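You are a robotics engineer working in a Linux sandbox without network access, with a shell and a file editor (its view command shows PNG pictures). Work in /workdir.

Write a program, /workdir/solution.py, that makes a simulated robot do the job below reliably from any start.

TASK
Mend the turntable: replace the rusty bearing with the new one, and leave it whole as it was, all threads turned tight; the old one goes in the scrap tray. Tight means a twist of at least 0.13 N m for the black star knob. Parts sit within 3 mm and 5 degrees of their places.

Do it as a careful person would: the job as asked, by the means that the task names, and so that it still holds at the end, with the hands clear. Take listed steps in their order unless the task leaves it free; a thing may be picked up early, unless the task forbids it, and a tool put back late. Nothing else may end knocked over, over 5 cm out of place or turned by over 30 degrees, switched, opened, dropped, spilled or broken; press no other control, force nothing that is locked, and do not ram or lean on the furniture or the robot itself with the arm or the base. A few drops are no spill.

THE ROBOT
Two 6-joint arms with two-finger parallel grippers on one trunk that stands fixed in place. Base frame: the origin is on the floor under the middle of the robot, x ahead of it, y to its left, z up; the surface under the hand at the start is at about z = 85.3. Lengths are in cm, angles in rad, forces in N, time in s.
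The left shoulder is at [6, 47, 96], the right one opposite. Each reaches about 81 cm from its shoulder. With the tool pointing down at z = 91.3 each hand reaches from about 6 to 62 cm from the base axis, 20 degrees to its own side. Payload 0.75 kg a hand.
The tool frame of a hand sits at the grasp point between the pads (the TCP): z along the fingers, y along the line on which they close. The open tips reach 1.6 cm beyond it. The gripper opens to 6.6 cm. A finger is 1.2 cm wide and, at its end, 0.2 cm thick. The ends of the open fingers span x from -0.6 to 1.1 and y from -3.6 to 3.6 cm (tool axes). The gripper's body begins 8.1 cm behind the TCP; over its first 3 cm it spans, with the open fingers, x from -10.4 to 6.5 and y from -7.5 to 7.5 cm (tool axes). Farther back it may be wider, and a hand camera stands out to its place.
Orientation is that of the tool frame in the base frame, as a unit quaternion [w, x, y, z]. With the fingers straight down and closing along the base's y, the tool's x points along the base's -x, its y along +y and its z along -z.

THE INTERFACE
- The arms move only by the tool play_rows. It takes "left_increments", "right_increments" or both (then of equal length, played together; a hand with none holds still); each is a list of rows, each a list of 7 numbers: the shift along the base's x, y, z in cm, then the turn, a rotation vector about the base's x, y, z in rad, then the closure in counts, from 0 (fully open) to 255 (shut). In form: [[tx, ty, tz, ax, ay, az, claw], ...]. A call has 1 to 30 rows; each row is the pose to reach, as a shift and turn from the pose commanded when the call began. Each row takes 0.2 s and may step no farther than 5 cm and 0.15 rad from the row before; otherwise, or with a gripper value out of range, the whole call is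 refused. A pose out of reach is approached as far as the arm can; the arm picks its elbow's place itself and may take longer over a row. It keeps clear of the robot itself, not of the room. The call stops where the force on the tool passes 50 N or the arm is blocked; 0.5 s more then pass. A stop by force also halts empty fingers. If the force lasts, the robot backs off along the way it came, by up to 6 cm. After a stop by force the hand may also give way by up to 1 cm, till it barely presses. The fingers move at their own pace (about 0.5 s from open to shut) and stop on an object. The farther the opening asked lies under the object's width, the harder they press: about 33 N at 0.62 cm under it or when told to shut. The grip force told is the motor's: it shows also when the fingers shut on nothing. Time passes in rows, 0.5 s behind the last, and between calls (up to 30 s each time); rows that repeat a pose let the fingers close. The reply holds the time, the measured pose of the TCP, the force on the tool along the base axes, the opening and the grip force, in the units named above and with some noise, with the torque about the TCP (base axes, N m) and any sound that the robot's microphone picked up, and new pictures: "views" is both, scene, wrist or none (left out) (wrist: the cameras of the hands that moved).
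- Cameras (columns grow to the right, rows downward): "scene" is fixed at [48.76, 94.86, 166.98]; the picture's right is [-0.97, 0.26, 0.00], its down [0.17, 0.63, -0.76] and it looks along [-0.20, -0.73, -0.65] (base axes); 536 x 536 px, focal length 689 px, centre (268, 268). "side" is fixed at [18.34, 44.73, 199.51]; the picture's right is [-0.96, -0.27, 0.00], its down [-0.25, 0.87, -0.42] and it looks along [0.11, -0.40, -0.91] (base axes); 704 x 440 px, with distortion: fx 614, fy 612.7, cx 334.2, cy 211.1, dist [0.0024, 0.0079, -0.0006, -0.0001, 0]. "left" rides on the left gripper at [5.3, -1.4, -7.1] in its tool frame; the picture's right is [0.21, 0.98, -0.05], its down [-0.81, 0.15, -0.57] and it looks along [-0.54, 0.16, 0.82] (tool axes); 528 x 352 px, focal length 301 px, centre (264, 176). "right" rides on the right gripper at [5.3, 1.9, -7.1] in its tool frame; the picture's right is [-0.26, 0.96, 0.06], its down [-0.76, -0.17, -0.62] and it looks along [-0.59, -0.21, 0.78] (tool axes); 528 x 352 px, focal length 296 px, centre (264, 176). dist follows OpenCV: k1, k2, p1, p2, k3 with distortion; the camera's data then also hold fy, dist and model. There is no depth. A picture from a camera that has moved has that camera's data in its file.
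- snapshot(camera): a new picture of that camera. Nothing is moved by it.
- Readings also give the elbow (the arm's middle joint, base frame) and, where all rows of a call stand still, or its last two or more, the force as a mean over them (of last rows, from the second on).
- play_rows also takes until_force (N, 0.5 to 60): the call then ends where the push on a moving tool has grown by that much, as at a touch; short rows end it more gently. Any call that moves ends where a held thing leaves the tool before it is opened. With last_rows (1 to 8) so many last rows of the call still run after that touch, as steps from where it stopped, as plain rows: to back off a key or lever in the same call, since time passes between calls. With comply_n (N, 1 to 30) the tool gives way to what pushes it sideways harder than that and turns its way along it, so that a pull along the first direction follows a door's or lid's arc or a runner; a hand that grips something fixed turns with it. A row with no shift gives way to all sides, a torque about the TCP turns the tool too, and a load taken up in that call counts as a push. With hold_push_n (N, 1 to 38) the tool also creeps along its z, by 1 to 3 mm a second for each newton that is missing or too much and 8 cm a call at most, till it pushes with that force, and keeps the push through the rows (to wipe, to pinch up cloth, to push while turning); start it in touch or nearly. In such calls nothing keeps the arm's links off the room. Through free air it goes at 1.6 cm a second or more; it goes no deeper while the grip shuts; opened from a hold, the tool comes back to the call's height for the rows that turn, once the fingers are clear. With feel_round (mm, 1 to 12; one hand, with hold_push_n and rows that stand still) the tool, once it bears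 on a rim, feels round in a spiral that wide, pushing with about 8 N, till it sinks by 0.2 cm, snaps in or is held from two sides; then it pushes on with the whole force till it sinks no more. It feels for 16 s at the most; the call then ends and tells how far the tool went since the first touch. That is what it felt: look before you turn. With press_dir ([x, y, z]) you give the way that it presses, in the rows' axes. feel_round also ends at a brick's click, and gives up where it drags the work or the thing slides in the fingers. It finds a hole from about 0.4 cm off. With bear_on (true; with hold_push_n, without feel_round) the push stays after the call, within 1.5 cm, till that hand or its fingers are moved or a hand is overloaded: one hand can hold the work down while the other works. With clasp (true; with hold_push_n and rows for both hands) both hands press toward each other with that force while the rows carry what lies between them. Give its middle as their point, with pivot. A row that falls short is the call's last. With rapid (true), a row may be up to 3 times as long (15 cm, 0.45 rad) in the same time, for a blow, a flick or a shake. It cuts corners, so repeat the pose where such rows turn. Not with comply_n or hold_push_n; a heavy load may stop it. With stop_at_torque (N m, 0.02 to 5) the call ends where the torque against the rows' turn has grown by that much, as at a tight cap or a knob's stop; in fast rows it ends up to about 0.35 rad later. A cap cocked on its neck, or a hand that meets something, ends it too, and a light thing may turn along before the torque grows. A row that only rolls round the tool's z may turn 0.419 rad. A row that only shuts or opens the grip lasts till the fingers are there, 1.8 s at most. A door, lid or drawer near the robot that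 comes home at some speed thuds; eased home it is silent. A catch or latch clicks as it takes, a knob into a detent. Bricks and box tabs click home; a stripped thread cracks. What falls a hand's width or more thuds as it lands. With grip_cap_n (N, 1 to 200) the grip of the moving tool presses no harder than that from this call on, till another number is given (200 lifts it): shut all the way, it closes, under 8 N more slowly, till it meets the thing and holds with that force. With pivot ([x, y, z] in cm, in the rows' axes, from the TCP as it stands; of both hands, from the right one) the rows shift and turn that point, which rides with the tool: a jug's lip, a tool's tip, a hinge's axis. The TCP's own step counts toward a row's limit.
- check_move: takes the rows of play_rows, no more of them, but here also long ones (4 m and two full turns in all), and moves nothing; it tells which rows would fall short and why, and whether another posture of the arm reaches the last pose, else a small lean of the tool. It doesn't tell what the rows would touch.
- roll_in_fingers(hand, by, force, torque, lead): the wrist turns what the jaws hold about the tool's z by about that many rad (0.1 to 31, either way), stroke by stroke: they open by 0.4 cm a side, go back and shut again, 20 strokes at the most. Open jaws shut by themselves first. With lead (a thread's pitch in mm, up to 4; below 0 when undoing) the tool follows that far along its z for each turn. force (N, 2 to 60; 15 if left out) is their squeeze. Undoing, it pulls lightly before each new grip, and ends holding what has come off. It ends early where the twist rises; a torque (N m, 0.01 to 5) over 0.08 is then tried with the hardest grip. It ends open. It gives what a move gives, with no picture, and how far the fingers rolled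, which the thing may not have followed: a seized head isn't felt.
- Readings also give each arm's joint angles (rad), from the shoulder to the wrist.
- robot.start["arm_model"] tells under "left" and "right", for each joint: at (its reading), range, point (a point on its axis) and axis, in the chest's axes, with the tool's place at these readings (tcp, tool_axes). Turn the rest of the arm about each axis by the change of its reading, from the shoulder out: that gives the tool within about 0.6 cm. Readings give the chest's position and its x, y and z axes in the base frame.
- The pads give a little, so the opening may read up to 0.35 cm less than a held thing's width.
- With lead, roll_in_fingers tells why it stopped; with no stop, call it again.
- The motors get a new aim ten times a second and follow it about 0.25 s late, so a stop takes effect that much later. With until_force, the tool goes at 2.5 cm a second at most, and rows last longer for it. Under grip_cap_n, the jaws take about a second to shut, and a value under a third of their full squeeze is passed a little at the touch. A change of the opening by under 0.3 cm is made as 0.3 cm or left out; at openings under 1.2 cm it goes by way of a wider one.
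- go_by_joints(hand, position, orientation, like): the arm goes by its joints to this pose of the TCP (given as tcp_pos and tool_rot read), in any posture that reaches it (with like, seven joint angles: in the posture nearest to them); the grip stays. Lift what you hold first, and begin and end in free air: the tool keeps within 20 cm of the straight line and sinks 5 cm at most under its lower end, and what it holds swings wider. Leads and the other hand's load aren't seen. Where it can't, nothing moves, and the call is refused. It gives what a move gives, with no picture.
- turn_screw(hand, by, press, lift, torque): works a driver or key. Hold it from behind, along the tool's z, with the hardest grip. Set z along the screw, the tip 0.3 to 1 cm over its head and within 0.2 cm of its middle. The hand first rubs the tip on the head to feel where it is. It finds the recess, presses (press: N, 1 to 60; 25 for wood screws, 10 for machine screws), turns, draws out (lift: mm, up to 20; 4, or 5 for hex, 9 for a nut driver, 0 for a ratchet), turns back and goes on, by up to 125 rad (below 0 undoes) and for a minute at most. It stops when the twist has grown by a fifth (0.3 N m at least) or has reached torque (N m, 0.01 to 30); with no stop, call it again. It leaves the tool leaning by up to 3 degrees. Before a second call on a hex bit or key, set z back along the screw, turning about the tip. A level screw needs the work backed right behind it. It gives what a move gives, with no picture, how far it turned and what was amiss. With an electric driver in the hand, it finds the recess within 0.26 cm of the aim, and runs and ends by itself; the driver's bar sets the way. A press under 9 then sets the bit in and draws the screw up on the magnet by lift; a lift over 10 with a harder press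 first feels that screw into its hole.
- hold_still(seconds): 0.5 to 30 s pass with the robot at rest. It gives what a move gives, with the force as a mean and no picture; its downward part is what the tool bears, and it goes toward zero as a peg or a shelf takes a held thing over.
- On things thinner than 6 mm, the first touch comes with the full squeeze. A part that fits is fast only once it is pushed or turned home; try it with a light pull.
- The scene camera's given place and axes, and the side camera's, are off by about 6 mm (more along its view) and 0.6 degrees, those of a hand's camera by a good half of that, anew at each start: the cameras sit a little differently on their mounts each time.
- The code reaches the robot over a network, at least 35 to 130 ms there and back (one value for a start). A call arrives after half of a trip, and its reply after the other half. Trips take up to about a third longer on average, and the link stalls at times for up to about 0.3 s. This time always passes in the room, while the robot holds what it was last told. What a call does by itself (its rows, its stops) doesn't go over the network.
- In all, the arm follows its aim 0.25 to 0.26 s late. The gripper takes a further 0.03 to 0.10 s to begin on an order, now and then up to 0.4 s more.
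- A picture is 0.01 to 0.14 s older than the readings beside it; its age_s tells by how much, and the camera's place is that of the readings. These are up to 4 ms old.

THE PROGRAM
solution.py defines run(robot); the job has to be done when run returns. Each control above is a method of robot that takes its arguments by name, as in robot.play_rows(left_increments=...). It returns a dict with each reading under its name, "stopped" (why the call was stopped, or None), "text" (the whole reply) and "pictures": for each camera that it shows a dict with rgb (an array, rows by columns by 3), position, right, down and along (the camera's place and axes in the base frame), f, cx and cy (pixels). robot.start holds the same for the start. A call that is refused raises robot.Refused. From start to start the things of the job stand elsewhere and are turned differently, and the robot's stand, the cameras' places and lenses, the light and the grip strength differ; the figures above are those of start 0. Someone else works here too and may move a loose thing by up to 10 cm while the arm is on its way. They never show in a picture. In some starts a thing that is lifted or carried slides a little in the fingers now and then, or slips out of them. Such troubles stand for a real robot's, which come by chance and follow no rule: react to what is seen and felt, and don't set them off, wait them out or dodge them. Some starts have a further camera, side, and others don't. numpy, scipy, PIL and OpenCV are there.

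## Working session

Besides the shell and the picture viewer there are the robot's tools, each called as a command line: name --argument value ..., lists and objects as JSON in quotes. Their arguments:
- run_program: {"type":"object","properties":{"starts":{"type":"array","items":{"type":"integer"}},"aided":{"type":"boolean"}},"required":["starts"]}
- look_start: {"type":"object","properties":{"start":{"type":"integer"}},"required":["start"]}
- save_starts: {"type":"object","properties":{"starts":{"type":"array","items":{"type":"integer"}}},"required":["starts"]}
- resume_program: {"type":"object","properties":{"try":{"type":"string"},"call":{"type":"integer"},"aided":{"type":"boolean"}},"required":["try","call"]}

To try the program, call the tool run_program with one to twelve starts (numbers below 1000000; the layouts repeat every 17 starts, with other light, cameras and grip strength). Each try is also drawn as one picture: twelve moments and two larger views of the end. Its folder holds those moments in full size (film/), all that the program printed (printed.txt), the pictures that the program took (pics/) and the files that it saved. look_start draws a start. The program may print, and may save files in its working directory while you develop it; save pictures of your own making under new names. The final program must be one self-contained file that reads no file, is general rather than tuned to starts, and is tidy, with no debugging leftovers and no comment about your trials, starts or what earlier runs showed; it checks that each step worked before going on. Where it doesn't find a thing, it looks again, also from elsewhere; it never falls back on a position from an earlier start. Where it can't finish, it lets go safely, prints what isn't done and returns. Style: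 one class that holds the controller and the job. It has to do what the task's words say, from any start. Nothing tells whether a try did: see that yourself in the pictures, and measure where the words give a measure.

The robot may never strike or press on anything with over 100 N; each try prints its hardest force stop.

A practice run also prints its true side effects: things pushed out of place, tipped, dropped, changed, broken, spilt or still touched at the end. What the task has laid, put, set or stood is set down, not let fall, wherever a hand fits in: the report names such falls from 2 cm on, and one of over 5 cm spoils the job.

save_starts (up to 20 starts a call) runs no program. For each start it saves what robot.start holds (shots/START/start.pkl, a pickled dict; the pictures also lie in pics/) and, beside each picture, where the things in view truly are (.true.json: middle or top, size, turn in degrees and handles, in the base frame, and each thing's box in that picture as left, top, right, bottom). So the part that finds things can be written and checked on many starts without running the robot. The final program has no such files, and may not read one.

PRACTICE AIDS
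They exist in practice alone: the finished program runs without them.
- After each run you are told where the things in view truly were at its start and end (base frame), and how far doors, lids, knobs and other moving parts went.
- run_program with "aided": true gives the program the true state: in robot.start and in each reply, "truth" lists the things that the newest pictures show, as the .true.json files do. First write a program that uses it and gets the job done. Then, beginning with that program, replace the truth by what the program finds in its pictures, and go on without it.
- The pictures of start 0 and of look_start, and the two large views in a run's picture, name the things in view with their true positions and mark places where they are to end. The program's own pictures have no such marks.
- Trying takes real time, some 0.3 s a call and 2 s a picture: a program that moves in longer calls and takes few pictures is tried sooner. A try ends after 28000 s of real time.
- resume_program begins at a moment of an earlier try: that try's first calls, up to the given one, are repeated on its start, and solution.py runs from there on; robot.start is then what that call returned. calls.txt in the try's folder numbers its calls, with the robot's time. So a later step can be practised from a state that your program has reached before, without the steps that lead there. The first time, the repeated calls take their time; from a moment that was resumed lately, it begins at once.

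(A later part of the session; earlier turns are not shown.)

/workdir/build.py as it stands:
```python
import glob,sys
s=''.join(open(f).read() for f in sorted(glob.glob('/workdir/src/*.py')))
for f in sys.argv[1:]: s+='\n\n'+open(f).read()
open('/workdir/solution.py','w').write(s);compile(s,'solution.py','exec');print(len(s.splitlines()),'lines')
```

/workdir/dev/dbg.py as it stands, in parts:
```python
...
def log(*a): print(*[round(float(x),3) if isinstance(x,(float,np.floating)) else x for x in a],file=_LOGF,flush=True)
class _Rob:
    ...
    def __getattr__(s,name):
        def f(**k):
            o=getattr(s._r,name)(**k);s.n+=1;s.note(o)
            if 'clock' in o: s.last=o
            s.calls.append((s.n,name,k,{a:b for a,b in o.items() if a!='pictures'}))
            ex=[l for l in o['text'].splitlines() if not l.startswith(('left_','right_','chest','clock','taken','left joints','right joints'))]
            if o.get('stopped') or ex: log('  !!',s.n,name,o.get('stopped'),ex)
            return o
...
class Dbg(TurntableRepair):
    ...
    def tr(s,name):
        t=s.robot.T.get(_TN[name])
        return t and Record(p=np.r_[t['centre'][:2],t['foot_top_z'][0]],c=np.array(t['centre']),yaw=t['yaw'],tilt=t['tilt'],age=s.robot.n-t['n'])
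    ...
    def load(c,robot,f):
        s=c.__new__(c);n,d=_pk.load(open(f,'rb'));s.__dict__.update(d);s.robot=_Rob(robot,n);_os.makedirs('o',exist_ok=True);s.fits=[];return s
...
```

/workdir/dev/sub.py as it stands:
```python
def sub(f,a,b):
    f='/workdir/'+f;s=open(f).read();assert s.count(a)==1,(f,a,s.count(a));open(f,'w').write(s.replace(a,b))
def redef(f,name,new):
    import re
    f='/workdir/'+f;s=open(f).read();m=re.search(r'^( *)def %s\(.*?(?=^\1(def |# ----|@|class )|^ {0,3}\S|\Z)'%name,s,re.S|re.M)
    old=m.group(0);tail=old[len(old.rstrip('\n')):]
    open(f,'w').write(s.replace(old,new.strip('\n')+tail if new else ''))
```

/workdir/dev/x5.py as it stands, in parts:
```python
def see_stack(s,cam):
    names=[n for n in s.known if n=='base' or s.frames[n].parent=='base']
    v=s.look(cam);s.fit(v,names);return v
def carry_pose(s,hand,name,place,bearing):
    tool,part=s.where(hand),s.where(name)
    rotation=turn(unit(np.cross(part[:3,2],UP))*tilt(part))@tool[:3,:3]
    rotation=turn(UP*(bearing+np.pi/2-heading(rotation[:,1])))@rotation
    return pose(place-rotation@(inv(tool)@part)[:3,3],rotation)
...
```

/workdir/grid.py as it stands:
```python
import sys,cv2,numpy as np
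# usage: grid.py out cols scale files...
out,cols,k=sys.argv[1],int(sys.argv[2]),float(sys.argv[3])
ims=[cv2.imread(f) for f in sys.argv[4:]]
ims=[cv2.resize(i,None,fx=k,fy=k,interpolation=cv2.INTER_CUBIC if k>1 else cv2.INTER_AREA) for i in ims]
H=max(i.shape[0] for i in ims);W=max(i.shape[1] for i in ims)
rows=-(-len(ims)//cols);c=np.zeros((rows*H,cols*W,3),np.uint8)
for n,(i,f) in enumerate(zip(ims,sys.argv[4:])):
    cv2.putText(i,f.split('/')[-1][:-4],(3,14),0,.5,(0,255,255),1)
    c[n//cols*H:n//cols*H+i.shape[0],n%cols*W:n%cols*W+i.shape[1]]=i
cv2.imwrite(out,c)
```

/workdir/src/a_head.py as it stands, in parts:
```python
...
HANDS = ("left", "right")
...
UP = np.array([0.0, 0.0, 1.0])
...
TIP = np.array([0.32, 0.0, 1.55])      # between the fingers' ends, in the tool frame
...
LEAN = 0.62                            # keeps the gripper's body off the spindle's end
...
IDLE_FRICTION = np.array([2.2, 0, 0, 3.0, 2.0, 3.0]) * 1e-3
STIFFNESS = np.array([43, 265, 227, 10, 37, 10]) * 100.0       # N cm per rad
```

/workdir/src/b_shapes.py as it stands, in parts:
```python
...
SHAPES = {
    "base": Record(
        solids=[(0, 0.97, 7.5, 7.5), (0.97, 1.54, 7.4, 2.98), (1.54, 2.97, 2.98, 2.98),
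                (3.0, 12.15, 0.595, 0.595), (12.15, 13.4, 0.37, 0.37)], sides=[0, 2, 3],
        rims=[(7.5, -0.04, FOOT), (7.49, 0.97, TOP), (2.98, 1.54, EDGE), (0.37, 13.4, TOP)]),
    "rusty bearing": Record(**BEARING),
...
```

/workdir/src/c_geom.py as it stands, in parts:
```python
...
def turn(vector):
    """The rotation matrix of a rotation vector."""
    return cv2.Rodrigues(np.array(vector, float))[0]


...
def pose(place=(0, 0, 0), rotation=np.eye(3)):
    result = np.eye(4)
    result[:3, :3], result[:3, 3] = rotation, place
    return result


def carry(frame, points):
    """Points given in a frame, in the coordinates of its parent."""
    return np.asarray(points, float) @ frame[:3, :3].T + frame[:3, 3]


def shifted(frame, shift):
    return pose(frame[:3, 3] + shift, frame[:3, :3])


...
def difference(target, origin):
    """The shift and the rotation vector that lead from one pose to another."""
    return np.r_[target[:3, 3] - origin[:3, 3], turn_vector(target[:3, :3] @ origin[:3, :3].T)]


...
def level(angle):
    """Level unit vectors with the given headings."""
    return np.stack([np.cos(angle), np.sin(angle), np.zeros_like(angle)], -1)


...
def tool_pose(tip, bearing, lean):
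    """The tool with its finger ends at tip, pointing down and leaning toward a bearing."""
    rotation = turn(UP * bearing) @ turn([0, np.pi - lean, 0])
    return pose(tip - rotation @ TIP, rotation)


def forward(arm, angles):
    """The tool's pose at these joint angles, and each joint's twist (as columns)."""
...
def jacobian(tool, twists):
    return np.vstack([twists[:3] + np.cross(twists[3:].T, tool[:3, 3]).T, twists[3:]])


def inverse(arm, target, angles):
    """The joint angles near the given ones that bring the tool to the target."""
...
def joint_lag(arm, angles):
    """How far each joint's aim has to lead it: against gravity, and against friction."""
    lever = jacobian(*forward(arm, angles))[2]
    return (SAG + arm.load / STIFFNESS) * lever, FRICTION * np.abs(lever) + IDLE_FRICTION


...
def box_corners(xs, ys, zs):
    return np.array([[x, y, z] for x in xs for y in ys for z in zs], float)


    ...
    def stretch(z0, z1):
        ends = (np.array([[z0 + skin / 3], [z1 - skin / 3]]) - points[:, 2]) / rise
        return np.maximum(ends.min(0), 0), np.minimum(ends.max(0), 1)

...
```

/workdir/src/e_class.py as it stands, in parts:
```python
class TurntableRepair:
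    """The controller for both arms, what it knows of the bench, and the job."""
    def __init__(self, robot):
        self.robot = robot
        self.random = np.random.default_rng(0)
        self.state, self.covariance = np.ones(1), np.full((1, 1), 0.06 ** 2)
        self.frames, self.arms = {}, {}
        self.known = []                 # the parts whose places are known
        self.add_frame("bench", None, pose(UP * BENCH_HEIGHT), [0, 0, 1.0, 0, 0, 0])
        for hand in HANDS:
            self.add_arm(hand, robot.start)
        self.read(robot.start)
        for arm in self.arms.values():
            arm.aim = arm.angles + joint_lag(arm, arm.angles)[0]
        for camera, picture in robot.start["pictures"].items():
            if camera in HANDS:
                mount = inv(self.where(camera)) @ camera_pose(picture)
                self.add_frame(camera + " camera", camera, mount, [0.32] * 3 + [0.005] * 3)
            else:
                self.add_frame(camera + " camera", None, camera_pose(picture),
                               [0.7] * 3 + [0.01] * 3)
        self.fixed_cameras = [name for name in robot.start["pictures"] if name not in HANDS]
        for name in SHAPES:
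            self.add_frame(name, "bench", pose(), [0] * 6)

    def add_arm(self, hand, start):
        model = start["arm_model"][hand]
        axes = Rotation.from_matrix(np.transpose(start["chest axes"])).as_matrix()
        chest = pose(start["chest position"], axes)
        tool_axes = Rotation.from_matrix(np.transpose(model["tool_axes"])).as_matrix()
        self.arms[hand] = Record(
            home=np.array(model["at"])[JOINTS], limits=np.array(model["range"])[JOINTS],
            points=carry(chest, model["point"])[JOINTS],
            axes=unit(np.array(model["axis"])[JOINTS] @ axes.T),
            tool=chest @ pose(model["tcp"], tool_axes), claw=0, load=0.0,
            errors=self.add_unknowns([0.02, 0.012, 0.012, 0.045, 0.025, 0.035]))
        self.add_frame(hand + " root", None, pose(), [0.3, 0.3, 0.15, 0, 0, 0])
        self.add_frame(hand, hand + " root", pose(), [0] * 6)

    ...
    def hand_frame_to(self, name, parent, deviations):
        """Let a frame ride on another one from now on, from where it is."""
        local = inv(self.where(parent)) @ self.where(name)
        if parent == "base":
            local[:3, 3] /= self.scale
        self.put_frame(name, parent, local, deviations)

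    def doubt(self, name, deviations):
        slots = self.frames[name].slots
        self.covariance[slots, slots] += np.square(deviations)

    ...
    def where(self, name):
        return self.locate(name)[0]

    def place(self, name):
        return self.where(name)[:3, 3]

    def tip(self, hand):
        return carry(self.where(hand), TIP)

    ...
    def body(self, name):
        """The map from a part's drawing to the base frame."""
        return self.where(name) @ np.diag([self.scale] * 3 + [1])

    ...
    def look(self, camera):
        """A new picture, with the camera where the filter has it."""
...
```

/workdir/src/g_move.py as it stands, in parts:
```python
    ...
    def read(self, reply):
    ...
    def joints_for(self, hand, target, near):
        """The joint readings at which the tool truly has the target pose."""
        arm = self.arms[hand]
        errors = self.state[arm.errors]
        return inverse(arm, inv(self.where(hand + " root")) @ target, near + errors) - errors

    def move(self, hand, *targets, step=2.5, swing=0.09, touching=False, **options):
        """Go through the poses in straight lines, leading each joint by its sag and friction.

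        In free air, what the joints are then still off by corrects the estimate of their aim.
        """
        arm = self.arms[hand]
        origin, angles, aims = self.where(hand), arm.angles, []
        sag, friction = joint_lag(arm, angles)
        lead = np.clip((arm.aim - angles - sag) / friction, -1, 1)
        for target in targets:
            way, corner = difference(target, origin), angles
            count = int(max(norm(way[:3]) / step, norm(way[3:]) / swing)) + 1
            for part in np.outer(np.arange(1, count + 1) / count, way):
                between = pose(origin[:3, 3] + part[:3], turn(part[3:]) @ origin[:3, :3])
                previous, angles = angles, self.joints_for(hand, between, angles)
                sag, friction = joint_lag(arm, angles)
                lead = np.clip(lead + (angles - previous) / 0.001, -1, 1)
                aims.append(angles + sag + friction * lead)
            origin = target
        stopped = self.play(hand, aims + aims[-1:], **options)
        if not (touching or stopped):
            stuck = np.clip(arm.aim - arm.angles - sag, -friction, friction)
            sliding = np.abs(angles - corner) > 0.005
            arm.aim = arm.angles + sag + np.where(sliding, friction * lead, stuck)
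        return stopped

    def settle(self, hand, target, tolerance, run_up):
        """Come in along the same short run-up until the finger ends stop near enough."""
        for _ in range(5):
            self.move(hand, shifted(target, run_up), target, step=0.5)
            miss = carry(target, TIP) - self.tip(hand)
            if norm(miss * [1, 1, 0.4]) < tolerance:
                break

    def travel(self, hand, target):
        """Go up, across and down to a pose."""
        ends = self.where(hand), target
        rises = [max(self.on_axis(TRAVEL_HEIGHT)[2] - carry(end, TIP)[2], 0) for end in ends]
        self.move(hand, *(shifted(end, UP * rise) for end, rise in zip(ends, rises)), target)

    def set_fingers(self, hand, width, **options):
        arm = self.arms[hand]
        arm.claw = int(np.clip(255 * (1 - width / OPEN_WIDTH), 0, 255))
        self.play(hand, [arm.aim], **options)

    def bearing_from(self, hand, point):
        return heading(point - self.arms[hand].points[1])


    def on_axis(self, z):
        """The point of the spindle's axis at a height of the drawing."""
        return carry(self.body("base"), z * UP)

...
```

```bash
cd /workdir; d=$(ls -d runs/* | tail -1) && cat $d/dbg.txt | tr -s ' ' | cut -c1-110 | head -70
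```

```text
 fit 61 @185 right base+rusty 0.96 [45.4 6.42 88.44] d [ 0.02 0.05 -0. ] tilt 0.0 T [45.3 7. 88.4] 0 age 0
 fit 62 @186 left base+rusty 0.697 [45.41 6.42 88.44] d [0. 0. 0.] tilt 0.0 T [45.3 7. 88.4] 0 age 0
grip 200 5.24 33.1 [-0.01 -0.09 0.03] [-4. 1. 1.]
go 3.6 [-0.08 -0. -0.62] [9. 1.] Fz -11.9 88.4 0 [45.2 7. 85.3]
go 4.0 [-0.17 -0. -1.02] [17. -1.] Fz -13.7 88.4 0 [45.2 7.1 85.3]
go 5.0 [-0.44 -0.01 -2.06] [39. 1.] Fz -18.9 88.4 1 [45. 7.2 85.3]
go 5.0 [-0.44 -0. -2.09] [38. -0.] Fz -20.1 88.4 1 [45. 7.2 85.3]
go 3.0 [-0.33 0. 0.07] [ 6. -1.] Fz 7.2 88.4 1 [45. 7.2 85.3]
open 6.61
 fit 63 @200 right base+rusty 0.947 [45.16 6.67 88.44] d [-0.25 0.25 -0. ] tilt 0.0 T [45. 7.2 88.4] 1 age 0
 fit 64 @201 left base+rusty 0.719 [45.15 6.67 88.44] d [-0.01 -0. -0. ] tilt 0.0 T [45. 7.2 88.4] 1 age 0
grip 12 5.27 9.9 [-0.09 0.03 -0.14] [-2. 3. -1.]
go 3.6 [-0.07 0.01 -0.55] [11. 1.] Fz -8.9 88.4 1 [45. 7.2 85.3]
go 4.1 [-0.14 -0. -0.97] [17. 8.] Fz -14.5 88.4 1 [45. 7.2 85.3]
go 5.1 [-0.34 0.01 -1.7 ] [35. 8.] Fz -15.9 88.4 0 [45. 7.2 85.3]
go 5.5 [-0.4 0.03 -1.31] [30. 3.] Fz -10.7 88.4 1 [45. 7.2 85.3]
 !! 213 play_rows stopped in row 1 (left hand): the held thing left the tool; the commanded pose is now the me
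go 3.0 [-0.14 0.01 1.87] [7. 1.] Fz -1.4 88.4 0 [45. 7.2 85.3]
go 3.0 [0.62 0.02 1.78] [-42. -0.] Fz 19.1 88.4 1 [45. 7.2 85.3]
go 3.0 [0.62 0.03 1.79] [-44. -1.] Fz 16.8 88.4 1 [45. 7.2 85.3]
go 3.0 [0.62 0.03 1.79] [-43. -1.] Fz 16.1 88.4 1 [45. 7.2 85.3]
go 3.0 [0.63 0.03 1.78] [-45. -1.] Fz 17.3 88.4 1 [45. 7.2 85.3]
go 3.0 [0.63 0.03 1.79] [-44. -1.] Fz 18.8 88.4 1 [45. 7.2 85.3]
open 6.55
 fit 65 @220 right base+rusty 0.938 [45.18 6.65 88.44] d [ 0.03 -0.02 -0. ] tilt 0.0 T [45. 7.2 88.4] 0 age 0
 fit 66 @221 left base+rusty 0.693 [45.18 6.65 88.44] d [0. 0. 0.] tilt 0.0 T [45. 7.2 88.4] 0 age 0
 !! 226 play_rows stopped in row 5 (left hand): the arm was blocked (hand on something outside); the commanded
 !! 227 play_rows None ['stops so far: 1']
 !! 228 play_rows None ['stops so far: 1']
grip 6 4.81 5.6 [ 0.3 -0.67 1.46] [ 18. -36. -18.]
 !! 229 play_rows None ['stops so far: 1']
go 3.6 [-0.26 1.09 -0.51] [13. 13.] Fz -1.0 88.4 0 [45. 7.2 85.3]
 !! 230 play_rows None ['stops so far: 1']
go 4.1 [-0.32 0.2 -1.08] [18. 17.] Fz -0.5 88.4 0 [45. 7.2 85.3]
 !! 231 play_rows None ['stops so far: 1']
go 5.1 [-0.67 0.18 -1.97] [42. 18.] Fz -3.0 88.4 0 [45. 7.2 85.3]
 !! 232 play_rows None ['stops so far: 1']
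go 5.2 [-0.66 0.17 -2.08] [42. 19.] Fz -1.3 88.4 0 [45. 7.2 85.3]
 !! 233 play_rows None ['stops so far: 1']
go 3.0 [-0.04 0.19 0.11] [-3. 18.] Fz 18.1 88.4 0 [45. 7.2 85.3]
 !! 234 play_rows None ['stops so far: 1']
go 3.0 [-0.03 0.21 0.11] [-3. 16.] Fz 13.7 88.4 0 [45. 7.2 85.3]
 !! 235 play_rows None ['stops so far: 1']
open 6.53
 fit 67 @236 right base+rusty 0.933 [45.18 6.65 88.44] d [ 0.01 0.01 -0. ] tilt 0.0 T [45. 7.2 88.4] 0 age 0
 fit 68 @237 left base+rusty 0.652 [45.18 6.65 88.44] d [-0. 0. 0.] tilt 0.0 T [45. 7.2 88.4] 0 age 0
 !! 238 play_rows None ['stops so far: 1']
 !! 239 play_rows None ['stops so far: 1']
 !! 240 play_rows None ['stops so far: 1']
 !! 241 play_rows stopped in row 4 (left hand): the force on the tool passed its limit at 83 N (the readings a
 !! 242 play_rows None ['stops so far: 2, the hardest at 83 N']
 !! 243 play_rows None ['stops so far: 2, the hardest at 83 N']
 !! 244 play_rows None ['stops so far: 2, the hardest at 83 N']
grip 12 5.29 9.6 [-0.09 -0.03 -0.17] [-1. -1. 1.]
 !! 245 play_rows None ['stops so far: 2, the hardest at 83 N']
go 3.6 [-0.1 0. -0.52] [12. -4.] Fz -10.8 88.4 0 [45. 7.2 85.3]
 !! 246 play_rows None ['stops so far: 2, the hardest at 83 N']
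go 4.1 [-0.13 0.01 -1. ] [15. -3.] Fz -12.4 88.4 0 [45. 7.2 85.3]
 !! 247 play_rows stopped in row 6 (left hand): the held thing left the tool; the commanded pose is now the me
go 5.1 [0.07 0.09 0.23] [-2. 7.] Fz -0.8 88.4 0 [45. 7.2 85.3]
 !! 248 play_rows None ['stops so far: 2, the hardest at 83 N']
go 7.4 [-0.02 0.06 -0.6 ] [2. 0.] Fz -1.9 88.4 0 [45. 7.2 85.3]
 !! 249 play_rows None ['stops so far: 2, the hardest at 83 N']
go 4.8 [0.48 0.06 0.99] [-26. 0.] Fz 11.5 88.4 0 [45. 7.2 85.3]
 !! 250 play_rows None ['stops so far: 2, the hardest at 83 N']
go 3.7 [0.53 0.06 0.98] [-29. -0.] Fz 8.7 88.4 0 [45. 7.2 85.3]
 !! 251 play_rows None ['stops so far: 2, the hardest at 83 N']
go 3.0 [0.59 0.06 1.78] [-41. -0.] Fz 18.5 88.4 0 [45. 7.2 85.3]
 !! 252 play_rows None ['stops so far: 2, the hardest at 83 N']
go 3.0 [0.6 0.06 1.78] [-41. -1.] Fz 17.1 88.4 0 [45. 7.2 85.3]
```

```bash
cd /workdir && python3 - <<'E'
import pickle
C=pickle.load(open('/workdir/runs/012_start0/calls.pkl','rb'))
for n,name,k,o in C:
    if o.get('stopped'): print(n,o['stopped'])
    if n in (187,188,189,190,212,213,214,219,222,223,224,225,226,227,235,238,239,240,241,242,243) and name=='play_rows': print(n,len(k['left_increments']),[round(x,2) for x in k['left_increments'][-1][:3]],o['left_tcp_pos'],o['left_wrist_force'],o['clock'])
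E
python3 grid.py v/a.png 2 0.75 runs/012_start0/o/063.jpg runs/012_start0/o/064.jpg runs/012_start0/o/067.jpg runs/012_start0/o/068.jpg
```

```text
187 3 [0.07, 0.1, -3.24] [44.76, 7.21, 90.19] [0.8, -1.0, 2.7] 374.8
188 5 [-0.13, -0.1, 0.09] [44.88, 7.33, 90.28] [0.9, -1.0, 2.9] 376.4
189 5 [-0.12, -0.09, -0.0] [44.78, 7.29, 90.26] [1.3, -0.4, 3.9] 378.0
190 5 [-0.01, -0.05, 0.01] [44.69, 7.12, 90.29] [1.9, -1.0, 3.6] 379.6
212 6 [-0.01, 0.02, 0.4] [44.23, 7.83, 91.46] [0.7, -1.2, -10.7] 410.9
213 stopped in row 1 (left hand): the held thing left the tool; the commanded pose is now the measured one
213 4 [-0.28, 0.2, -4.57] [44.36, 7.64, 91.94] [-1.9, 3.4, -1.4] 412.4
214 5 [-0.06, 0.01, -2.8] [44.8, 7.12, 91.8] [-4.1, 3.4, 19.1] 414.0
219 1 [0.0, 0.0, 0.0] [43.49, 5.89, 91.68] [-8.1, 3.1, 18.5] 421.6
222 2 [0.22, 0.05, 0.21] [43.5, 5.9, 91.68] [-6.8, 0.8, 16.2] 423.2
223 8 [0.91, 1.33, -1.37] [43.95, 5.95, 91.75] [-8.2, -0.9, 24.7] 425.4
224 8 [0.6, 1.49, -1.49] [43.97, 6.01, 91.69] [-11.9, -2.9, 32.3] 427.6
225 7 [0.58, 1.43, -1.43] [44.09, 6.1, 91.71] [-14.9, -3.7, 39.6] 429.6
226 stopped in row 5 (left hand): the arm was blocked (hand on something outside); the commanded pose is now the measured one
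226 7 [0.46, 1.34, -1.45] [44.06, 6.12, 91.74] [-1.6, 1.6, 0.1] 431.2
227 7 [0.26, 1.42, -2.44] [44.15, 6.29, 91.71] [-2.4, -1.2, 16.8] 433.2
235 1 [0.0, 0.0, 0.0] [46.45, 8.37, 91.75] [-3.8, 8.1, 14.0] 449.6
238 3 [-0.59, 0.94, -1.98] [46.43, 8.48, 91.64] [2.8, 1.5, 22.1] 451.3
239 7 [-1.81, -1.03, -1.33] [46.41, 8.4, 91.76] [5.5, 2.9, 29.1] 453.3
240 7 [-1.87, -0.94, -1.5] [46.39, 8.37, 91.8] [5.8, 8.4, 36.8] 455.3
241 stopped in row 4 (left hand): the force on the tool passed its limit at 83 N (the readings are from after the stop); the commanded pose is now the measured one
241 7 [-1.85, -0.91, -1.54] [44.05, 6.92, 90.01] [-1.1, 1.2, 2.8] 456.6
242 6 [0.25, 0.66, -0.66] [44.62, 7.51, 90.16] [1.4, -1.0, 4.2] 458.4
243 5 [-0.09, -0.04, 0.11] [44.5, 7.47, 90.19] [0.2, 0.3, 4.6] 460.1
247 stopped in row 6 (left hand): the held thing left the tool; the commanded pose is now the measured one
```

View /workdir/v/a.png

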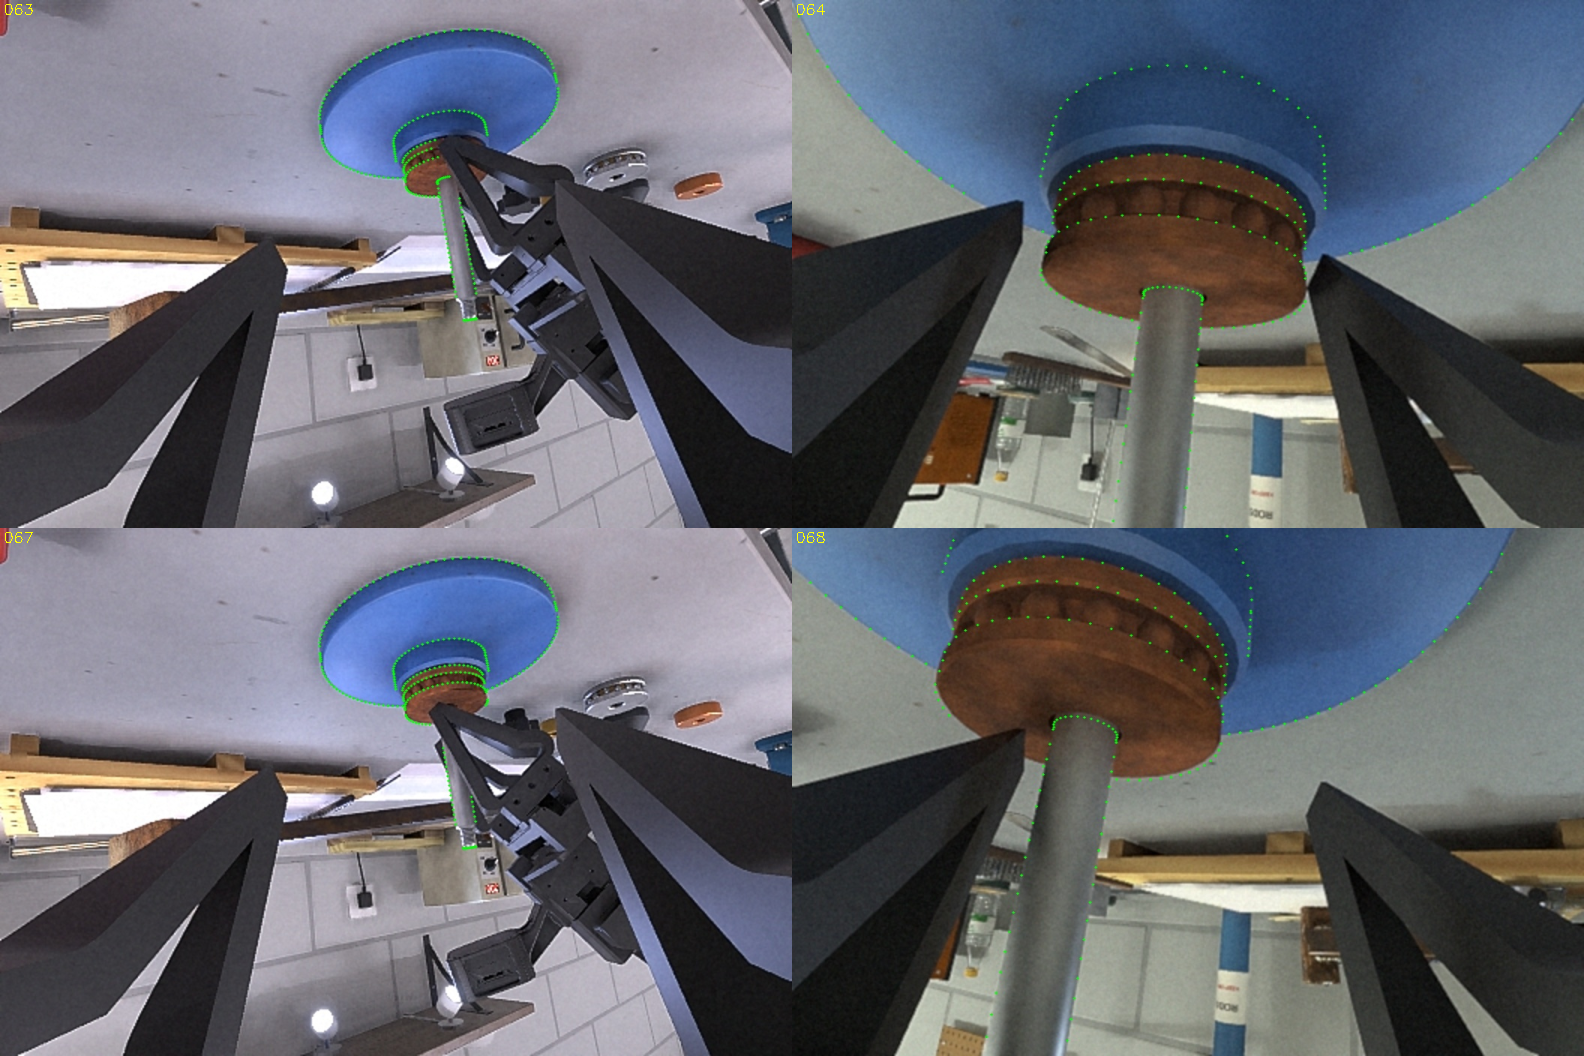

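```bash
cd /workdir
python3 - <<'E'
exec(open('dev/sub.py').read())
sub('src/g_move.py','''            arm.aim = arm.angles + sag + np.where(sliding, friction * lead, stuck)
''','''            aim = arm.angles + sag + np.where(sliding, friction * lead, stuck)
            correction = (forward(arm, aim)[0] - forward(arm, arm.aim)[0])[:3, 3]
            if norm(arm.corrected + correction) < MOST_CORRECTION:
                arm.aim, arm.corrected = aim, arm.corrected + correction
''')
sub('src/g_move.py','''                arm.aim = arm.angles + joint_lag(arm, arm.angles)[0]
''','''                arm.aim, arm.corrected = arm.angles + joint_lag(arm, arm.angles)[0], 0
''')
sub('src/e_class.py','load=0.0,','load=0.0, corrected=0,')
sub('src/a_head.py','''# N cm per rad
''','''# N cm per rad
MOST_CORRECTION = 1.6                  # a hand farther off its aim is touching something
''')
sub('dev/dbg.py',"'left joints',","'stops so','left joints',")
E
sed -n '1,8p' dev/x3.py > dev/x5.py; cat >> dev/x5.py <<'E'
CK='010_start0/ck_183'
def job(s):
    h='left';name='rusty bearing';az=s.bearing_from(h,s.place('base'));arm=s.arms[h];B=np.array([level(az),level(az+np.pi/2),UP])
    for a in s.arms.values(): a.load=0;a.corrected=0
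    def zz(): return (inv(s.body('base'))@s.where(name))[2,3]
    def go(z,tw=()):
        s.move(h,*[carry_pose(s,h,name,s.on_axis(z),az+t) for t in list(tw)+[0]],step=.5,touching=True)
        log('go %.1f'%z,arm.load,len(tw),B@(s.place(name)-s.on_axis(z)),np.round(B[:2]@s.where(name)[:3,2]*1e3),'F',np.round(B@s.robot.last['left_wrist_force']),s.tr(name).p[2],s.tr(name).tilt,s.tr('base').p)
    def grip():
        s.doubt('base',[.2,.2,0,0,0,0]);see_stack(s,'right');see_stack(s,h)
        g=s.place(name)+UP*SHAPES[name].grip*s.scale;T=tool_pose(g,az,LEAN)
        s.move(h,T);s.settle(h,T,.05,UP*.8+.3*level(az+1.57))
        s.set_fingers(h,0);log('grip',arm.width,s.robot.last['left_grasp_force'],s.tip(h)-g,np.round(B@difference(s.where(h),T)[3:]*1e3))
        s.hand_frame_to(name,h,[.1,.05,.1,.01,.03,.01]);arm.load=1.5
    s.travel(h,tool_pose(s.place(name)+UP*3.5,az,LEAN));grip()
    go(zz()+.4,(.3,-.3));go(zz()+.4,(.3,-.3))
    for F in (3,5,7,9,11,13,15,17,19):
        if zz()>3.6: break
        arm.load=F;go(zz()+.15)
    for i in range(4): go(zz()+.5)
    for i in range(2): go(zz()+.5,(.3,-.3))
    arm.load=1.5;go(zz());go(zz()-.4);go(zz()-.4,(.3,-.3))
    arm.load=0;s.set_fingers(h,6.6);s.read(s.robot.hold_still(seconds=1));s.look('right');log('open',s.tr(name))
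E
python3 build.py dev/dbg.py dev/x5.py
```

```text
788 lines
```

resume_program --try "010_start0" --call 183 --aided true

```text
start 0: the program ran to its end; ended at 422 s after 32 calls; force stops 0; side effects: the hand isn't clear of tt worn; picture: runs/013_start0/film.png
truly, at the start (base frame, cm): turntable base middle [45.3, 7.0, 92.3], turned -89.0 degrees; new bearing middle [42.5, 28.9, 86.1], turned -52.0 degrees; aluminium turntable disc middle [45.3, 7.0, 92.9], turned -89.0 degrees; centring cone middle [45.3, 7.0, 95.4], turned -89.0 degrees; brass collar middle [45.3, 7.0, 97.3], turned -89.0 degrees; black star knob middle [45.3, 7.0, 99.7], turned 1.0 degrees; scrap top [41.7, -21.0, 85.6], turned -91.0 degrees; scrap tray middle [41.7, -21.0, 86.6], turned -91.0 degrees
truly, at the end (base frame, cm): turntable base middle [45.6, 6.6, 92.3], turned -88.0 degrees; new bearing middle [42.5, 28.9, 86.1], turned -52.0 degrees; copper earth ring middle [40.2, 45.9, 86.0], turned -45.0 degrees; aluminium turntable disc middle [53.0, 49.0, 86.6], turned -42.0 degrees; centring cone middle [45.2, 38.0, 86.4], turned -56.0 degrees; brass collar middle [50.2, 31.0, 86.0], turned -63.0 degrees; black star knob middle [50.3, 23.9, 86.7], turned 153.0 degrees; rusty bearing middle [45.5, 6.6, 92.5], turned -90.0 degrees; scrap top [41.7, -21.0, 85.6], turned -91.0 degrees; scrap tray middle [41.7, -21.0, 86.6], turned -91.0 degrees; pen cap middle [71.9, 17.2, 89.6], turned 88.0 degrees; second bench drawer middle [46.0, -17.6, 71.3], slid to 0.0 (shut 0.0, open 36.0); first bench drawer middle [44.9, 31.8, 71.3], slid to 0.0 (shut 0.0, open 36.0); fineliner pen middle [77.1, 17.8, 89.4], turned 87.0 degrees; part-used welding rod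 middle [77.3, 28.3, 85.5], turned -166.0 degrees; pine drawing board middle [83.7, 3.1, 86.9], turned -89.0 degrees
truly, parts that move: first bench drawer slides from 0 (shut) to 360 (open) mm: 0 at the start, 0 to 0 on the way, 0 at the end; second bench drawer slides from 0 (shut) to 360 (open) mm: 0 at the start, 0 to 0 on the way, 0 at the end
```

```bash
cd /workdir; d=$(ls -d runs/* | tail -1) && cat $d/dbg.txt | tr -s ' ' | cut -c1-130 | head -40
```

```text
 fit 61 @185 right base+rusty 0.954 [45.41 6.42 88.44] d [ 0.03 0.05 -0. ] tilt 0.0 T [45.3 7. 88.4] 0 age 0
 fit 62 @186 left base+rusty 0.68 [45.41 6.42 88.44] d [ 0. -0. 0.] tilt 0.0 T [45.3 7. 88.4] 0 age 0
grip 5.24 32.7 [-0.06 -0.02 -0.07] [-3. -2. 1.]
go 3.4 1.5 2 [-0.02 -0.01 -0.37] [4. 3.] F [13. 1. -6.] 88.5 0 [45.3 7. 85.3]
go 3.5 1.5 2 [-0. -0.03 -0.35] [ 1. -3.] F [11. 1. -4.] 88.5 0 [45.3 7. 85.3]
go 3.3 3 0 [-0. -0.03 -0.16] [ 2. -3.] F [ 4. 1. -7.] 88.5 0 [45.3 7. 85.3]
go 3.3 5 0 [ 0. -0.03 -0.15] [ 1. -2.] F [ 9. -0. -8.] 88.5 0 [45.3 7. 85.3]
go 3.3 7 0 [ 0.01 -0.04 -0.16] [ 1. -1.] F [ 4. 1. -11.] 88.5 0 [45.3 7. 85.3]
go 3.3 9 0 [ 0.01 -0.04 -0.17] [1. 0.] F [ -0. -0. -14.] 88.5 0 [45.3 7. 85.3]
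go 3.3 11 0 [ 0.02 -0.04 -0.16] [1. 1.] F [ -1. -0. -15.] 88.5 0 [45.3 7. 85.3]
go 3.3 13 0 [ 0.12 -0.04 -0.15] [-8. -2.] F [ 6. 0. -17.] 88.5 0 [45.3 6.9 85.3]
go 3.3 15 0 [ 0.23 -0.04 -0.07] [-11. -1.] F [ -4. -0. -22.] 88.6 1 [45.4 6.8 85.3]
go 3.3 17 0 [ 0.34 -0.05 -0.08] [-19. -1.] F [ -3. -1. -25.] 88.6 1 [45.5 6.7 85.3]
go 3.4 19 0 [ 0.46 -0.03 0.01] [-22. -1.] F [ -5. 1. -26.] 88.8 1 [45.6 6.7 85.3]
go 3.9 19 0 [ 0.59 -0.01 -0.38] [-25. -3.] F [ 3. -1. -26.] 88.9 1 [45.7 6.6 85.3]
go 4.1 19 0 [ 0.63 -0.01 -0.43] [-26. -2.] F [ 2. -0. -27.] 89.0 1 [45.7 6.6 85.3]
go 4.1 19 0 [ 0.71 -0. -0.39] [-28. -2.] F [ 4. 0. -27.] 89.2 1 [45.8 6.5 85.3]
go 4.3 19 0 [ 0.8 0.05 -0.45] [-31. -3.] F [ 6. 0. -28.] 89.2 1 [45.8 6.5 85.3]
go 4.3 19 2 [1.1 0.07 0.73] [-47. -3.] F [ 13. 1. -13.] 90.5 1 [46. 6.3 85.3]
go 5.5 19 2 [1.14 0.05 0.57] [-44. -4.] F [ 16. 1. -13.] 91.6 0 [46. 6.2 85.3]
go 6.1 1.5 0 [0.54 0.01 0.04] [-19. -2.] F [23. 0. -7.] 91.6 0 [45.7 6.5 85.3]
go 5.7 1.5 0 [0.54 0.01 0.42] [-22. -0.] F [21. -0. -3.] 91.6 0 [45.7 6.5 85.3]
go 5.7 1.5 2 [ 0.46 -0.04 0.45] [-18. -0.] F [16. -0. -0.] 91.6 0 [45.6 6.6 85.3]
open namespace(p=array([45.5, 6.6, 91.6]), c=array([45.5, 6.6, 92.5]), yaw=-90.0, tilt=0, age=0)
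```

```bash
cd /workdir
cat > dev/a10.py <<'E'
exec(open('/workdir/dev/lib.py').read())
C0=pickle.load(open('runs/010_start0/calls.pkl','rb'))
for C in (C0,C0[:183]+pickle.load(open('runs/013_start0/calls.pkl','rb')),pickle.load(open('runs/011_start0/calls.pkl','rb')),pickle.load(open('runs/006_start7/calls.pkl','rb'))):
    s=TurntableRepair(Record(start=pickle.load(open('shots/%d/start.pkl'%(7 if len(C)==148 else 0),'rb'))));arm=s.arms['left']
    cmd=forward(arm,arm.aim)[0];cmd[:3,:3]=turn([0,np.pi,0]);L=[];T=[];V=[]
    for n,name,k,o in C:
        if name!='play_rows' or 'left_increments' not in k: continue
        r=np.array(k['left_increments'][-1]);cmd=pose(cmd[:3,3]+r[:3],turn(r[3:6])@cmd[:3,:3])
        s.read(o);q=inverse(arm,cmd,arm.angles);J=jacobian(*forward(arm,arm.angles))
        if arm.angles[2]<.6: continue
        L.append(q-arm.angles);T.append(-J.T@np.r_[o['left_wrist_force'],np.array(o['left_moment'])*100]/100);V.append(J[2])
    L,T,V=map(np.array,(L,T,V));print(len(L))
    for j in range(6):
        A=np.c_[T[:,j],np.ones(len(L))];c=np.linalg.lstsq(A,L[:,j],rcond=None)[0]
        print('  j',j,'kp %.0f'%(1/c[0]),'lag0 %.1f'%(c[1]*1e3),'res %.1f'%(np.std(A@c-L[:,j])*1e3),'tau',np.percentile(T[:,j],[5,25,50,75,95]))
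E
python3 dev/a10.py
```

```text
364
  j 0 kp 506 lag0 4.1 res 2.8 tau [-1.26 -0.18  0.13  0.47  1.71]
  j 1 kp 221 lag0 -16.7 res 12.5 tau [-12.15 -10.58  -8.76  -0.33   1.77]
  j 2 kp 300 lag0 -6.2 res 5.1 tau [-11.31  -5.6   -3.83  -1.56   2.5 ]
  j 3 kp 66 lag0 -10.1 res 22.7 tau [-1.65 -0.33 -0.1   0.01  0.19]
  j 4 kp -3935 lag0 -12.1 res 9.6 tau [-3.64 -1.66 -0.87 -0.07  1.47]
  j 5 kp 20 lag0 11.1 res 23.2 tau [-0.07 -0.02  0.01  0.05  0.1 ]
170
  j 0 kp 611 lag0 2.6 res 3.0 tau [-1.48 -0.25  0.14  0.56  1.91]
  j 1 kp 206 lag0 -15.9 res 11.9 tau [-7.91 -1.57 -0.07  1.28  1.99]
  j 2 kp 286 lag0 -6.4 res 6.3 tau [-4.95 -2.81 -1.17  1.63  3.43]
  j 3 kp 272 lag0 -8.3 res 31.9 tau [-0.29 -0.09  0.    0.09  0.31]
  j 4 kp -1516 lag0 -5.0 res 10.1 tau [-2.83 -2.24  0.01  0.5   3.08]
  j 5 kp 12 lag0 8.4 res 32.5 tau [-0.06 -0.02  0.01  0.04  0.09]
43
  j 0 kp 685 lag0 1.5 res 2.4 tau [-0.46 -0.28 -0.03  0.22  0.58]
  j 1 kp 440 lag0 -13.7 res 4.9 tau [-0.78  0.23  0.96  1.56  1.9 ]
  j 2 kp 379 lag0 -2.8 res 3.0 tau [-2.59 -0.4   1.7   1.9   2.2 ]
  j 3 kp 425 lag0 -5.6 res 10.2 tau [-0.13 -0.07 -0.03  0.03  0.16]
  j 4 kp -606 lag0 -8.0 res 4.5 tau [-1.46 -0.25  0.52  0.7   1.06]
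  j 5 kp -10 lag0 4.8 res 9.9 tau [-0.05 -0.03 -0.01  0.02  0.05]
113
  j 0 kp 202 lag0 2.9 res 4.3 tau [-0.91 -0.54 -0.01  0.53  1.29]
  j 1 kp 459 lag0 -12.8 res 13.3 tau [-1.49 -0.86  0.34  0.79  1.21]
  j 2 kp 533 lag0 -13.1 res 10.5 tau [-3.18 -2.61 -1.45  1.64  2.95]
  j 3 kp 105 lag0 0.0 res 3.6 tau [-0.16 -0.    0.12  0.2   0.69]
  j 4 kp -732 lag0 2.2 res 7.3 tau [-2.59 -2.23 -1.14  0.91  2.22]
  j 5 kp 11 lag0 4.3 res 9.1 tau [-0.04 -0.01  0.01  0.03  0.22]
```

```bash
cd /workdir && sed -n '1,8p' dev/x3.py > dev/x6.py; cat >> dev/x6.py <<'E'
CK='010_start0/ck_183'
def job(s):
    h='left';name='disc';arm=s.arms[h]
    for a in s.arms.values(): a.load=0;a.corrected=0
    g=s.place(name)+UP*SHAPES[name].grip*s.scale;az=s.bearing_from(h,g);T=tool_pose(g,az,LEAN)
    s.travel(h,shifted(T,UP*3));s.move(h,T);s.settle(h,T,.08,UP*.8+.3*level(az+1.57))
    def sweep():
        L=[];V=[]
        for r,z in ((0,3),(1,6),(3,9),(6,10),(9,11),(9,8),(7,6),(4,5),(1,4),(0,2)):
            s.move(h,shifted(T,UP*z+r*level(az)),step=.8,touching=True);L.append(arm.aim-arm.angles);V.append(jacobian(*forward(arm,arm.angles))[2]);F.append(s.robot.last['left_wrist_force'][2])
        s.move(h,T,step=.5,touching=True);return np.array(L),np.array(V)
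    F=[];a,V=sweep();s.set_fingers(h,0);b,_=sweep();s.set_fingers(h,6.6)
    log('dF',np.array(F[10:])-F[:10]);log((1e3*(b-a))[:,[1,2,4]].T);log('mean',((b-a).mean(0)/V.mean(0))[[1,2,4]]*1e6)
    log('free lag/lever',(1e3*a/V)[:,[1,2,4]].T)
    k=s.place('base');az=s.bearing_from(h,k);T=tool_pose(s.on_axis(10),az,.4)
    s.travel(h,shifted(T,UP));s.move(h,T);s.set_fingers(h,0);z=s.tip(h)[2]
    for F in range(14,40,2):
        arm.load=F;s.move(h,shifted(T,UP*.3),touching=True);log(F,s.tip(h)-s.on_axis(10),s.robot.last['left_wrist_force'][2],s.tr('base').p,s.tr('base').tilt)
        if s.tip(h)[2]-z>.4: break
    arm.load=0;s.move(h,T,touching=True);s.set_fingers(h,6.6)
E
python3 build.py dev/dbg.py dev/x6.py
```

```text
785 lines
```

resume_program --try "010_start0" --call 183 --aided true

```text
start 0: the program ran to its end; ended at 431 s after 37 calls; force stops 0; side effects: none; picture: runs/014_start0/film.png
truly, at the start (base frame, cm): turntable base middle [45.3, 7.0, 92.3], turned -89.0 degrees; new bearing middle [42.5, 28.9, 86.1], turned -52.0 degrees; aluminium turntable disc middle [45.3, 7.0, 92.9], turned -89.0 degrees; centring cone middle [45.3, 7.0, 95.4], turned -89.0 degrees; brass collar middle [45.3, 7.0, 97.3], turned -89.0 degrees; black star knob middle [45.3, 7.0, 99.7], turned 1.0 degrees; scrap top [41.7, -21.0, 85.6], turned -91.0 degrees; scrap tray middle [41.7, -21.0, 86.6], turned -91.0 degrees
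truly, at the end (base frame, cm): turntable base middle [45.8, 6.7, 92.3], turned -92.0 degrees; new bearing middle [42.5, 28.9, 86.1], turned -52.0 degrees; copper earth ring middle [40.2, 45.9, 86.0], turned -45.0 degrees; aluminium turntable disc middle [52.9, 49.0, 86.6], turned -43.0 degrees; centring cone middle [45.2, 38.0, 86.4], turned -56.0 degrees; brass collar middle [50.2, 31.0, 86.0], turned -63.0 degrees; black star knob middle [50.3, 23.9, 86.7], turned 153.0 degrees; rusty bearing middle [45.8, 6.7, 89.2], turned -92.0 degrees; scrap top [41.7, -21.0, 85.6], turned -91.0 degrees; scrap tray middle [41.7, -21.0, 86.6], turned -91.0 degrees; pen cap middle [71.9, 17.2, 89.6], turned 88.0 degrees; second bench drawer middle [46.0, -17.6, 71.3], slid to 0.0 (shut 0.0, open 36.0); first bench drawer middle [44.9, 31.8, 71.3], slid to 0.0 (shut 0.0, open 36.0); fineliner pen middle [77.1, 17.8, 89.4], turned 87.0 degrees; part-used welding rod middle [77.3, 28.3, 85.5], turned -166.0 degrees; pine drawing board middle [83.7, 3.1, 86.9], turned -89.0 degrees
truly, parts that move: first bench drawer slides from 0 (shut) to 360 (open) mm: 0 at the start, 0 to 0 on the way, 0 at the end; second bench drawer slides from 0 (shut) to 360 (open) mm: 0 at the start, 0 to 0 on the way, 0 at the end
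solution.py:778: RuntimeWarning: divide by zero encountered in divide
  log('dF',np.array(F[10:])-F[:10]);log((1e3*(b-a))[:,[1,2,4]].T);log('mean',((b-a).mean(0)/V.mean(0))[[1,2,4]]*1e6)
solution.py:779: RuntimeWarning: divide by zero encountered in divide
  log('free lag/lever',(1e3*a/V)[:,[1,2,4]].T)
```

```bash
cd /workdir; d=$(ls -d runs/* | tail -1) && cat $d/dbg.txt | tr -s ' ' | cut -c1-130 | head -40
```

```text
dF [-5.7 -6. -4.2 -3.8 -2.1 -2.9 -1.6 -3.6 -4.4 -7.5]
[[-10.51 -12.56 -5.36 -10.58 -10.06 -2.79 -9.72 -14.66 -10.67 -20.28]
 [ -5.08 -1.94 -5.07 4.08 2.58 -8.58 4.29 1.57 -4.09 -1.22]
 [ -3.84 -7.5 -8.51 -14.48 -14.18 0.97 -5.04 -12.54 -5.1 -10.23]]
mean [212.58 35.42 710.93]
free lag/lever [[ 0.62 0.57 0.07 0.08 0.12 0.15 0.59 0.61 0.63 0.18]
 [ 0.55 0.66 0.69 0.66 0.57 0.05 0.16 0.09 0.13 0.04]
 [-0.54 -0.83 -1.27 -0.76 -0.72 0.6 0.28 0.05 -0.23 0.22]]
14 [ 0.12 0. -0.37] -23.5 [45.3 6.9 85.3] 0
16 [ 0.32 -0.11 -0.11] -21.7 [45.5 6.8 85.3] 0
18 [ 0.37 -0.12 -0.09] -20.6 [45.6 6.8 85.3] 0
20 [ 0.57 -0.25 0.19] -23.2 [45.8 6.7 85.3] 0
```

```bash
cd /workdir && cat > dev/a11.py <<'E'
exec(open('/workdir/dev/lib.py').read())
import json
def truth(i):
    T={}
    for f in glob.glob('/workdir/shots/%d/**/*.true.json'%i,recursive=True):
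        t=json.load(open(f))
        for x in (t['things'] if isinstance(t,dict) else t): T[x['name']]=x
    return T
if __name__=='__main__':
  for i in range(17):
    T=truth(i);s=TurntableRepair(Record(start=pickle.load(open('shots/%d/start.pkl'%i,'rb'))))
    k=np.r_[T['turntable base']['centre'][:2],T['turntable base']['foot_top_z'][0]];t=T['scrap tray'];c=np.r_[t['centre'][:2],k[2]];R=turn(UP*np.radians(t['yaw']));half=np.array(t['size'][:2])/2-.55
    best=(-9,0,0)
    f=np.vstack([box_corners((TIP[0]-h,TIP[0]+h),(o+3.1,-o-3.1),[z]) for z in np.linspace(1.55,-3.5,20) for h,o in [(np.interp(-z,[-1.55,3.5],[.48,2.3]),np.interp(-z,[-1.55,3.5],[.22,2.6]))]])
    for b in np.arange(-2,1,.1):
      for dx in (-1,0,1):
        for dy in (-1,-.5,0,.5,1):
          p=c+R@[dx,dy,.8];P=tool_pose(p,b,.62)
          if s.stretch('left',P)>57.5: continue
          q=carry(P,f);q=q[q[:,2]<k[2]+2.8];m=min((half-np.abs((q-c)@R)[:,:2]).min(),(half-.3-np.abs([dx,dy])-2.7).min());best=max(best,(m,b,dx,dy))
    G=np.array([[x,y,k[2]] for x in np.arange(k[0]-7,k[0]+9) for y in np.arange(-25,25.)]);cl=np.minimum(norm(G-k,axis=1)-8,norm(np.maximum(np.abs((G-c)@R)[:,:2]-half-.55,0),axis=1))
    ok=np.array([max(s.stretch(h,tool_pose(g+UP*.5,s.bearing_from(h,g),.62)) for h in HANDS)<57.5 for g in G]);j=np.argmax(cl*ok)
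    nb=np.r_[T['new bearing']['centre'][:2],k[2]+.5];q=s.joints_for('left',tool_pose(nb,s.bearing_from('left',nb),.62),np.array([.5,0,2,0,.4,0]))
    print(i,k[:2],'tray',c[:2],t['size'],t['yaw'],'direct',np.array(best),'spot',G[j,:2],'%.1f'%cl[j],'nb',nb[:2],'q5 %.2f'%q[4])
E
python3 dev/a11.py | tr -s ' '
```

```text
0 [45.3 7. ] tray [ 41.7 -21. ] [12.6, 9.6, 2.7] -91.0 direct [-9 0 0] spot [38.3 -7. ] 7.6 nb [42.5 28.9] q5 0.13
1 [42.5 11.1] tray [ 48.3 -13.5] [12.1, 9.4, 2.6] -100.0 direct [-9 0 0] spot [35.5 -5. ] 9.4 nb [36.3 27.8] q5 0.08
2 [46.7 9. ] tray [ 48.8 -13.5] [12.8, 9.5, 2.7] -73.0 direct [-9 0 0] spot [39.7 -3. ] 5.9 nb [42. 25.3] q5 0.11
3 [47.2 8.6] tray [ 52. -17.9] [12.8, 9.6, 2.6] -69.0 direct [-9 0 0] spot [40.2 -7. ] 8.3 nb [38.9 27.2] q5 0.08
4 [37.8 13.5] tray [34.4 -3.1] [12.2, 9.5, 2.7] -79.0 direct [0.45 0.2 0. 0.5 ] spot [ 31.8 -17. ] 7.1 nb [33.5 31.5] q5 0.05
5 [46.6 7.1] tray [ 40.7 -14.2] [12.8, 9.4, 2.7] -98.0 direct [-2.57 -1. -1. -0.5 ] spot [51.6 -5. ] 5.1 nb [43.2 22.7] q5 0.13
6 [40.5 10.3] tray [ 36.6 -15.1] [12.0, 9.4, 2.7] -63.0 direct [-0.77 -0.8 -1. 1. ] spot [48.5 -6. ] 10.0 nb [33.8 36.9] q5 0.04
7 [45.4 13.5] tray [40. -7.4] [12.1, 9.8, 2.6] -90.0 direct [ 0.35 -0.3 1. 1. ] spot [53.4 -1. ] 8.5 nb [42.1 36.7] q5 0.09
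8 [47.3 8.8] tray [ 41.3 -10. ] [12.8, 9.5, 2.7] -88.0 direct [-0.74 -0.6 0. 1. ] spot [52.3 -4. ] 5.7 nb [41.3 25.9] q5 0.10
9 [43.7 6.1] tray [ 36.9 -19.8] [12.4, 9.4, 2.8] -91.0 direct [-9 0 0] spot [46.7 -9. ] 6.8 nb [42.8 19.2] q5 0.18Traceback (most recent call last):
  File "/workdir/dev/a11.py", line 12, in <module>
    k=np.r_[T['turntable base']['centre'][:2],T['turntable base']['foot_top_z'][0]];t=T['scrap tray'];c=np.r_[t['centre'][:2],k[2]];R=turn(UP*np.radians(t['yaw']));half=np.array(t['size'][:2])/2-.55
                                                                                      ~^^^^^^^^^^^^^^
KeyError: 'scrap tray'
```

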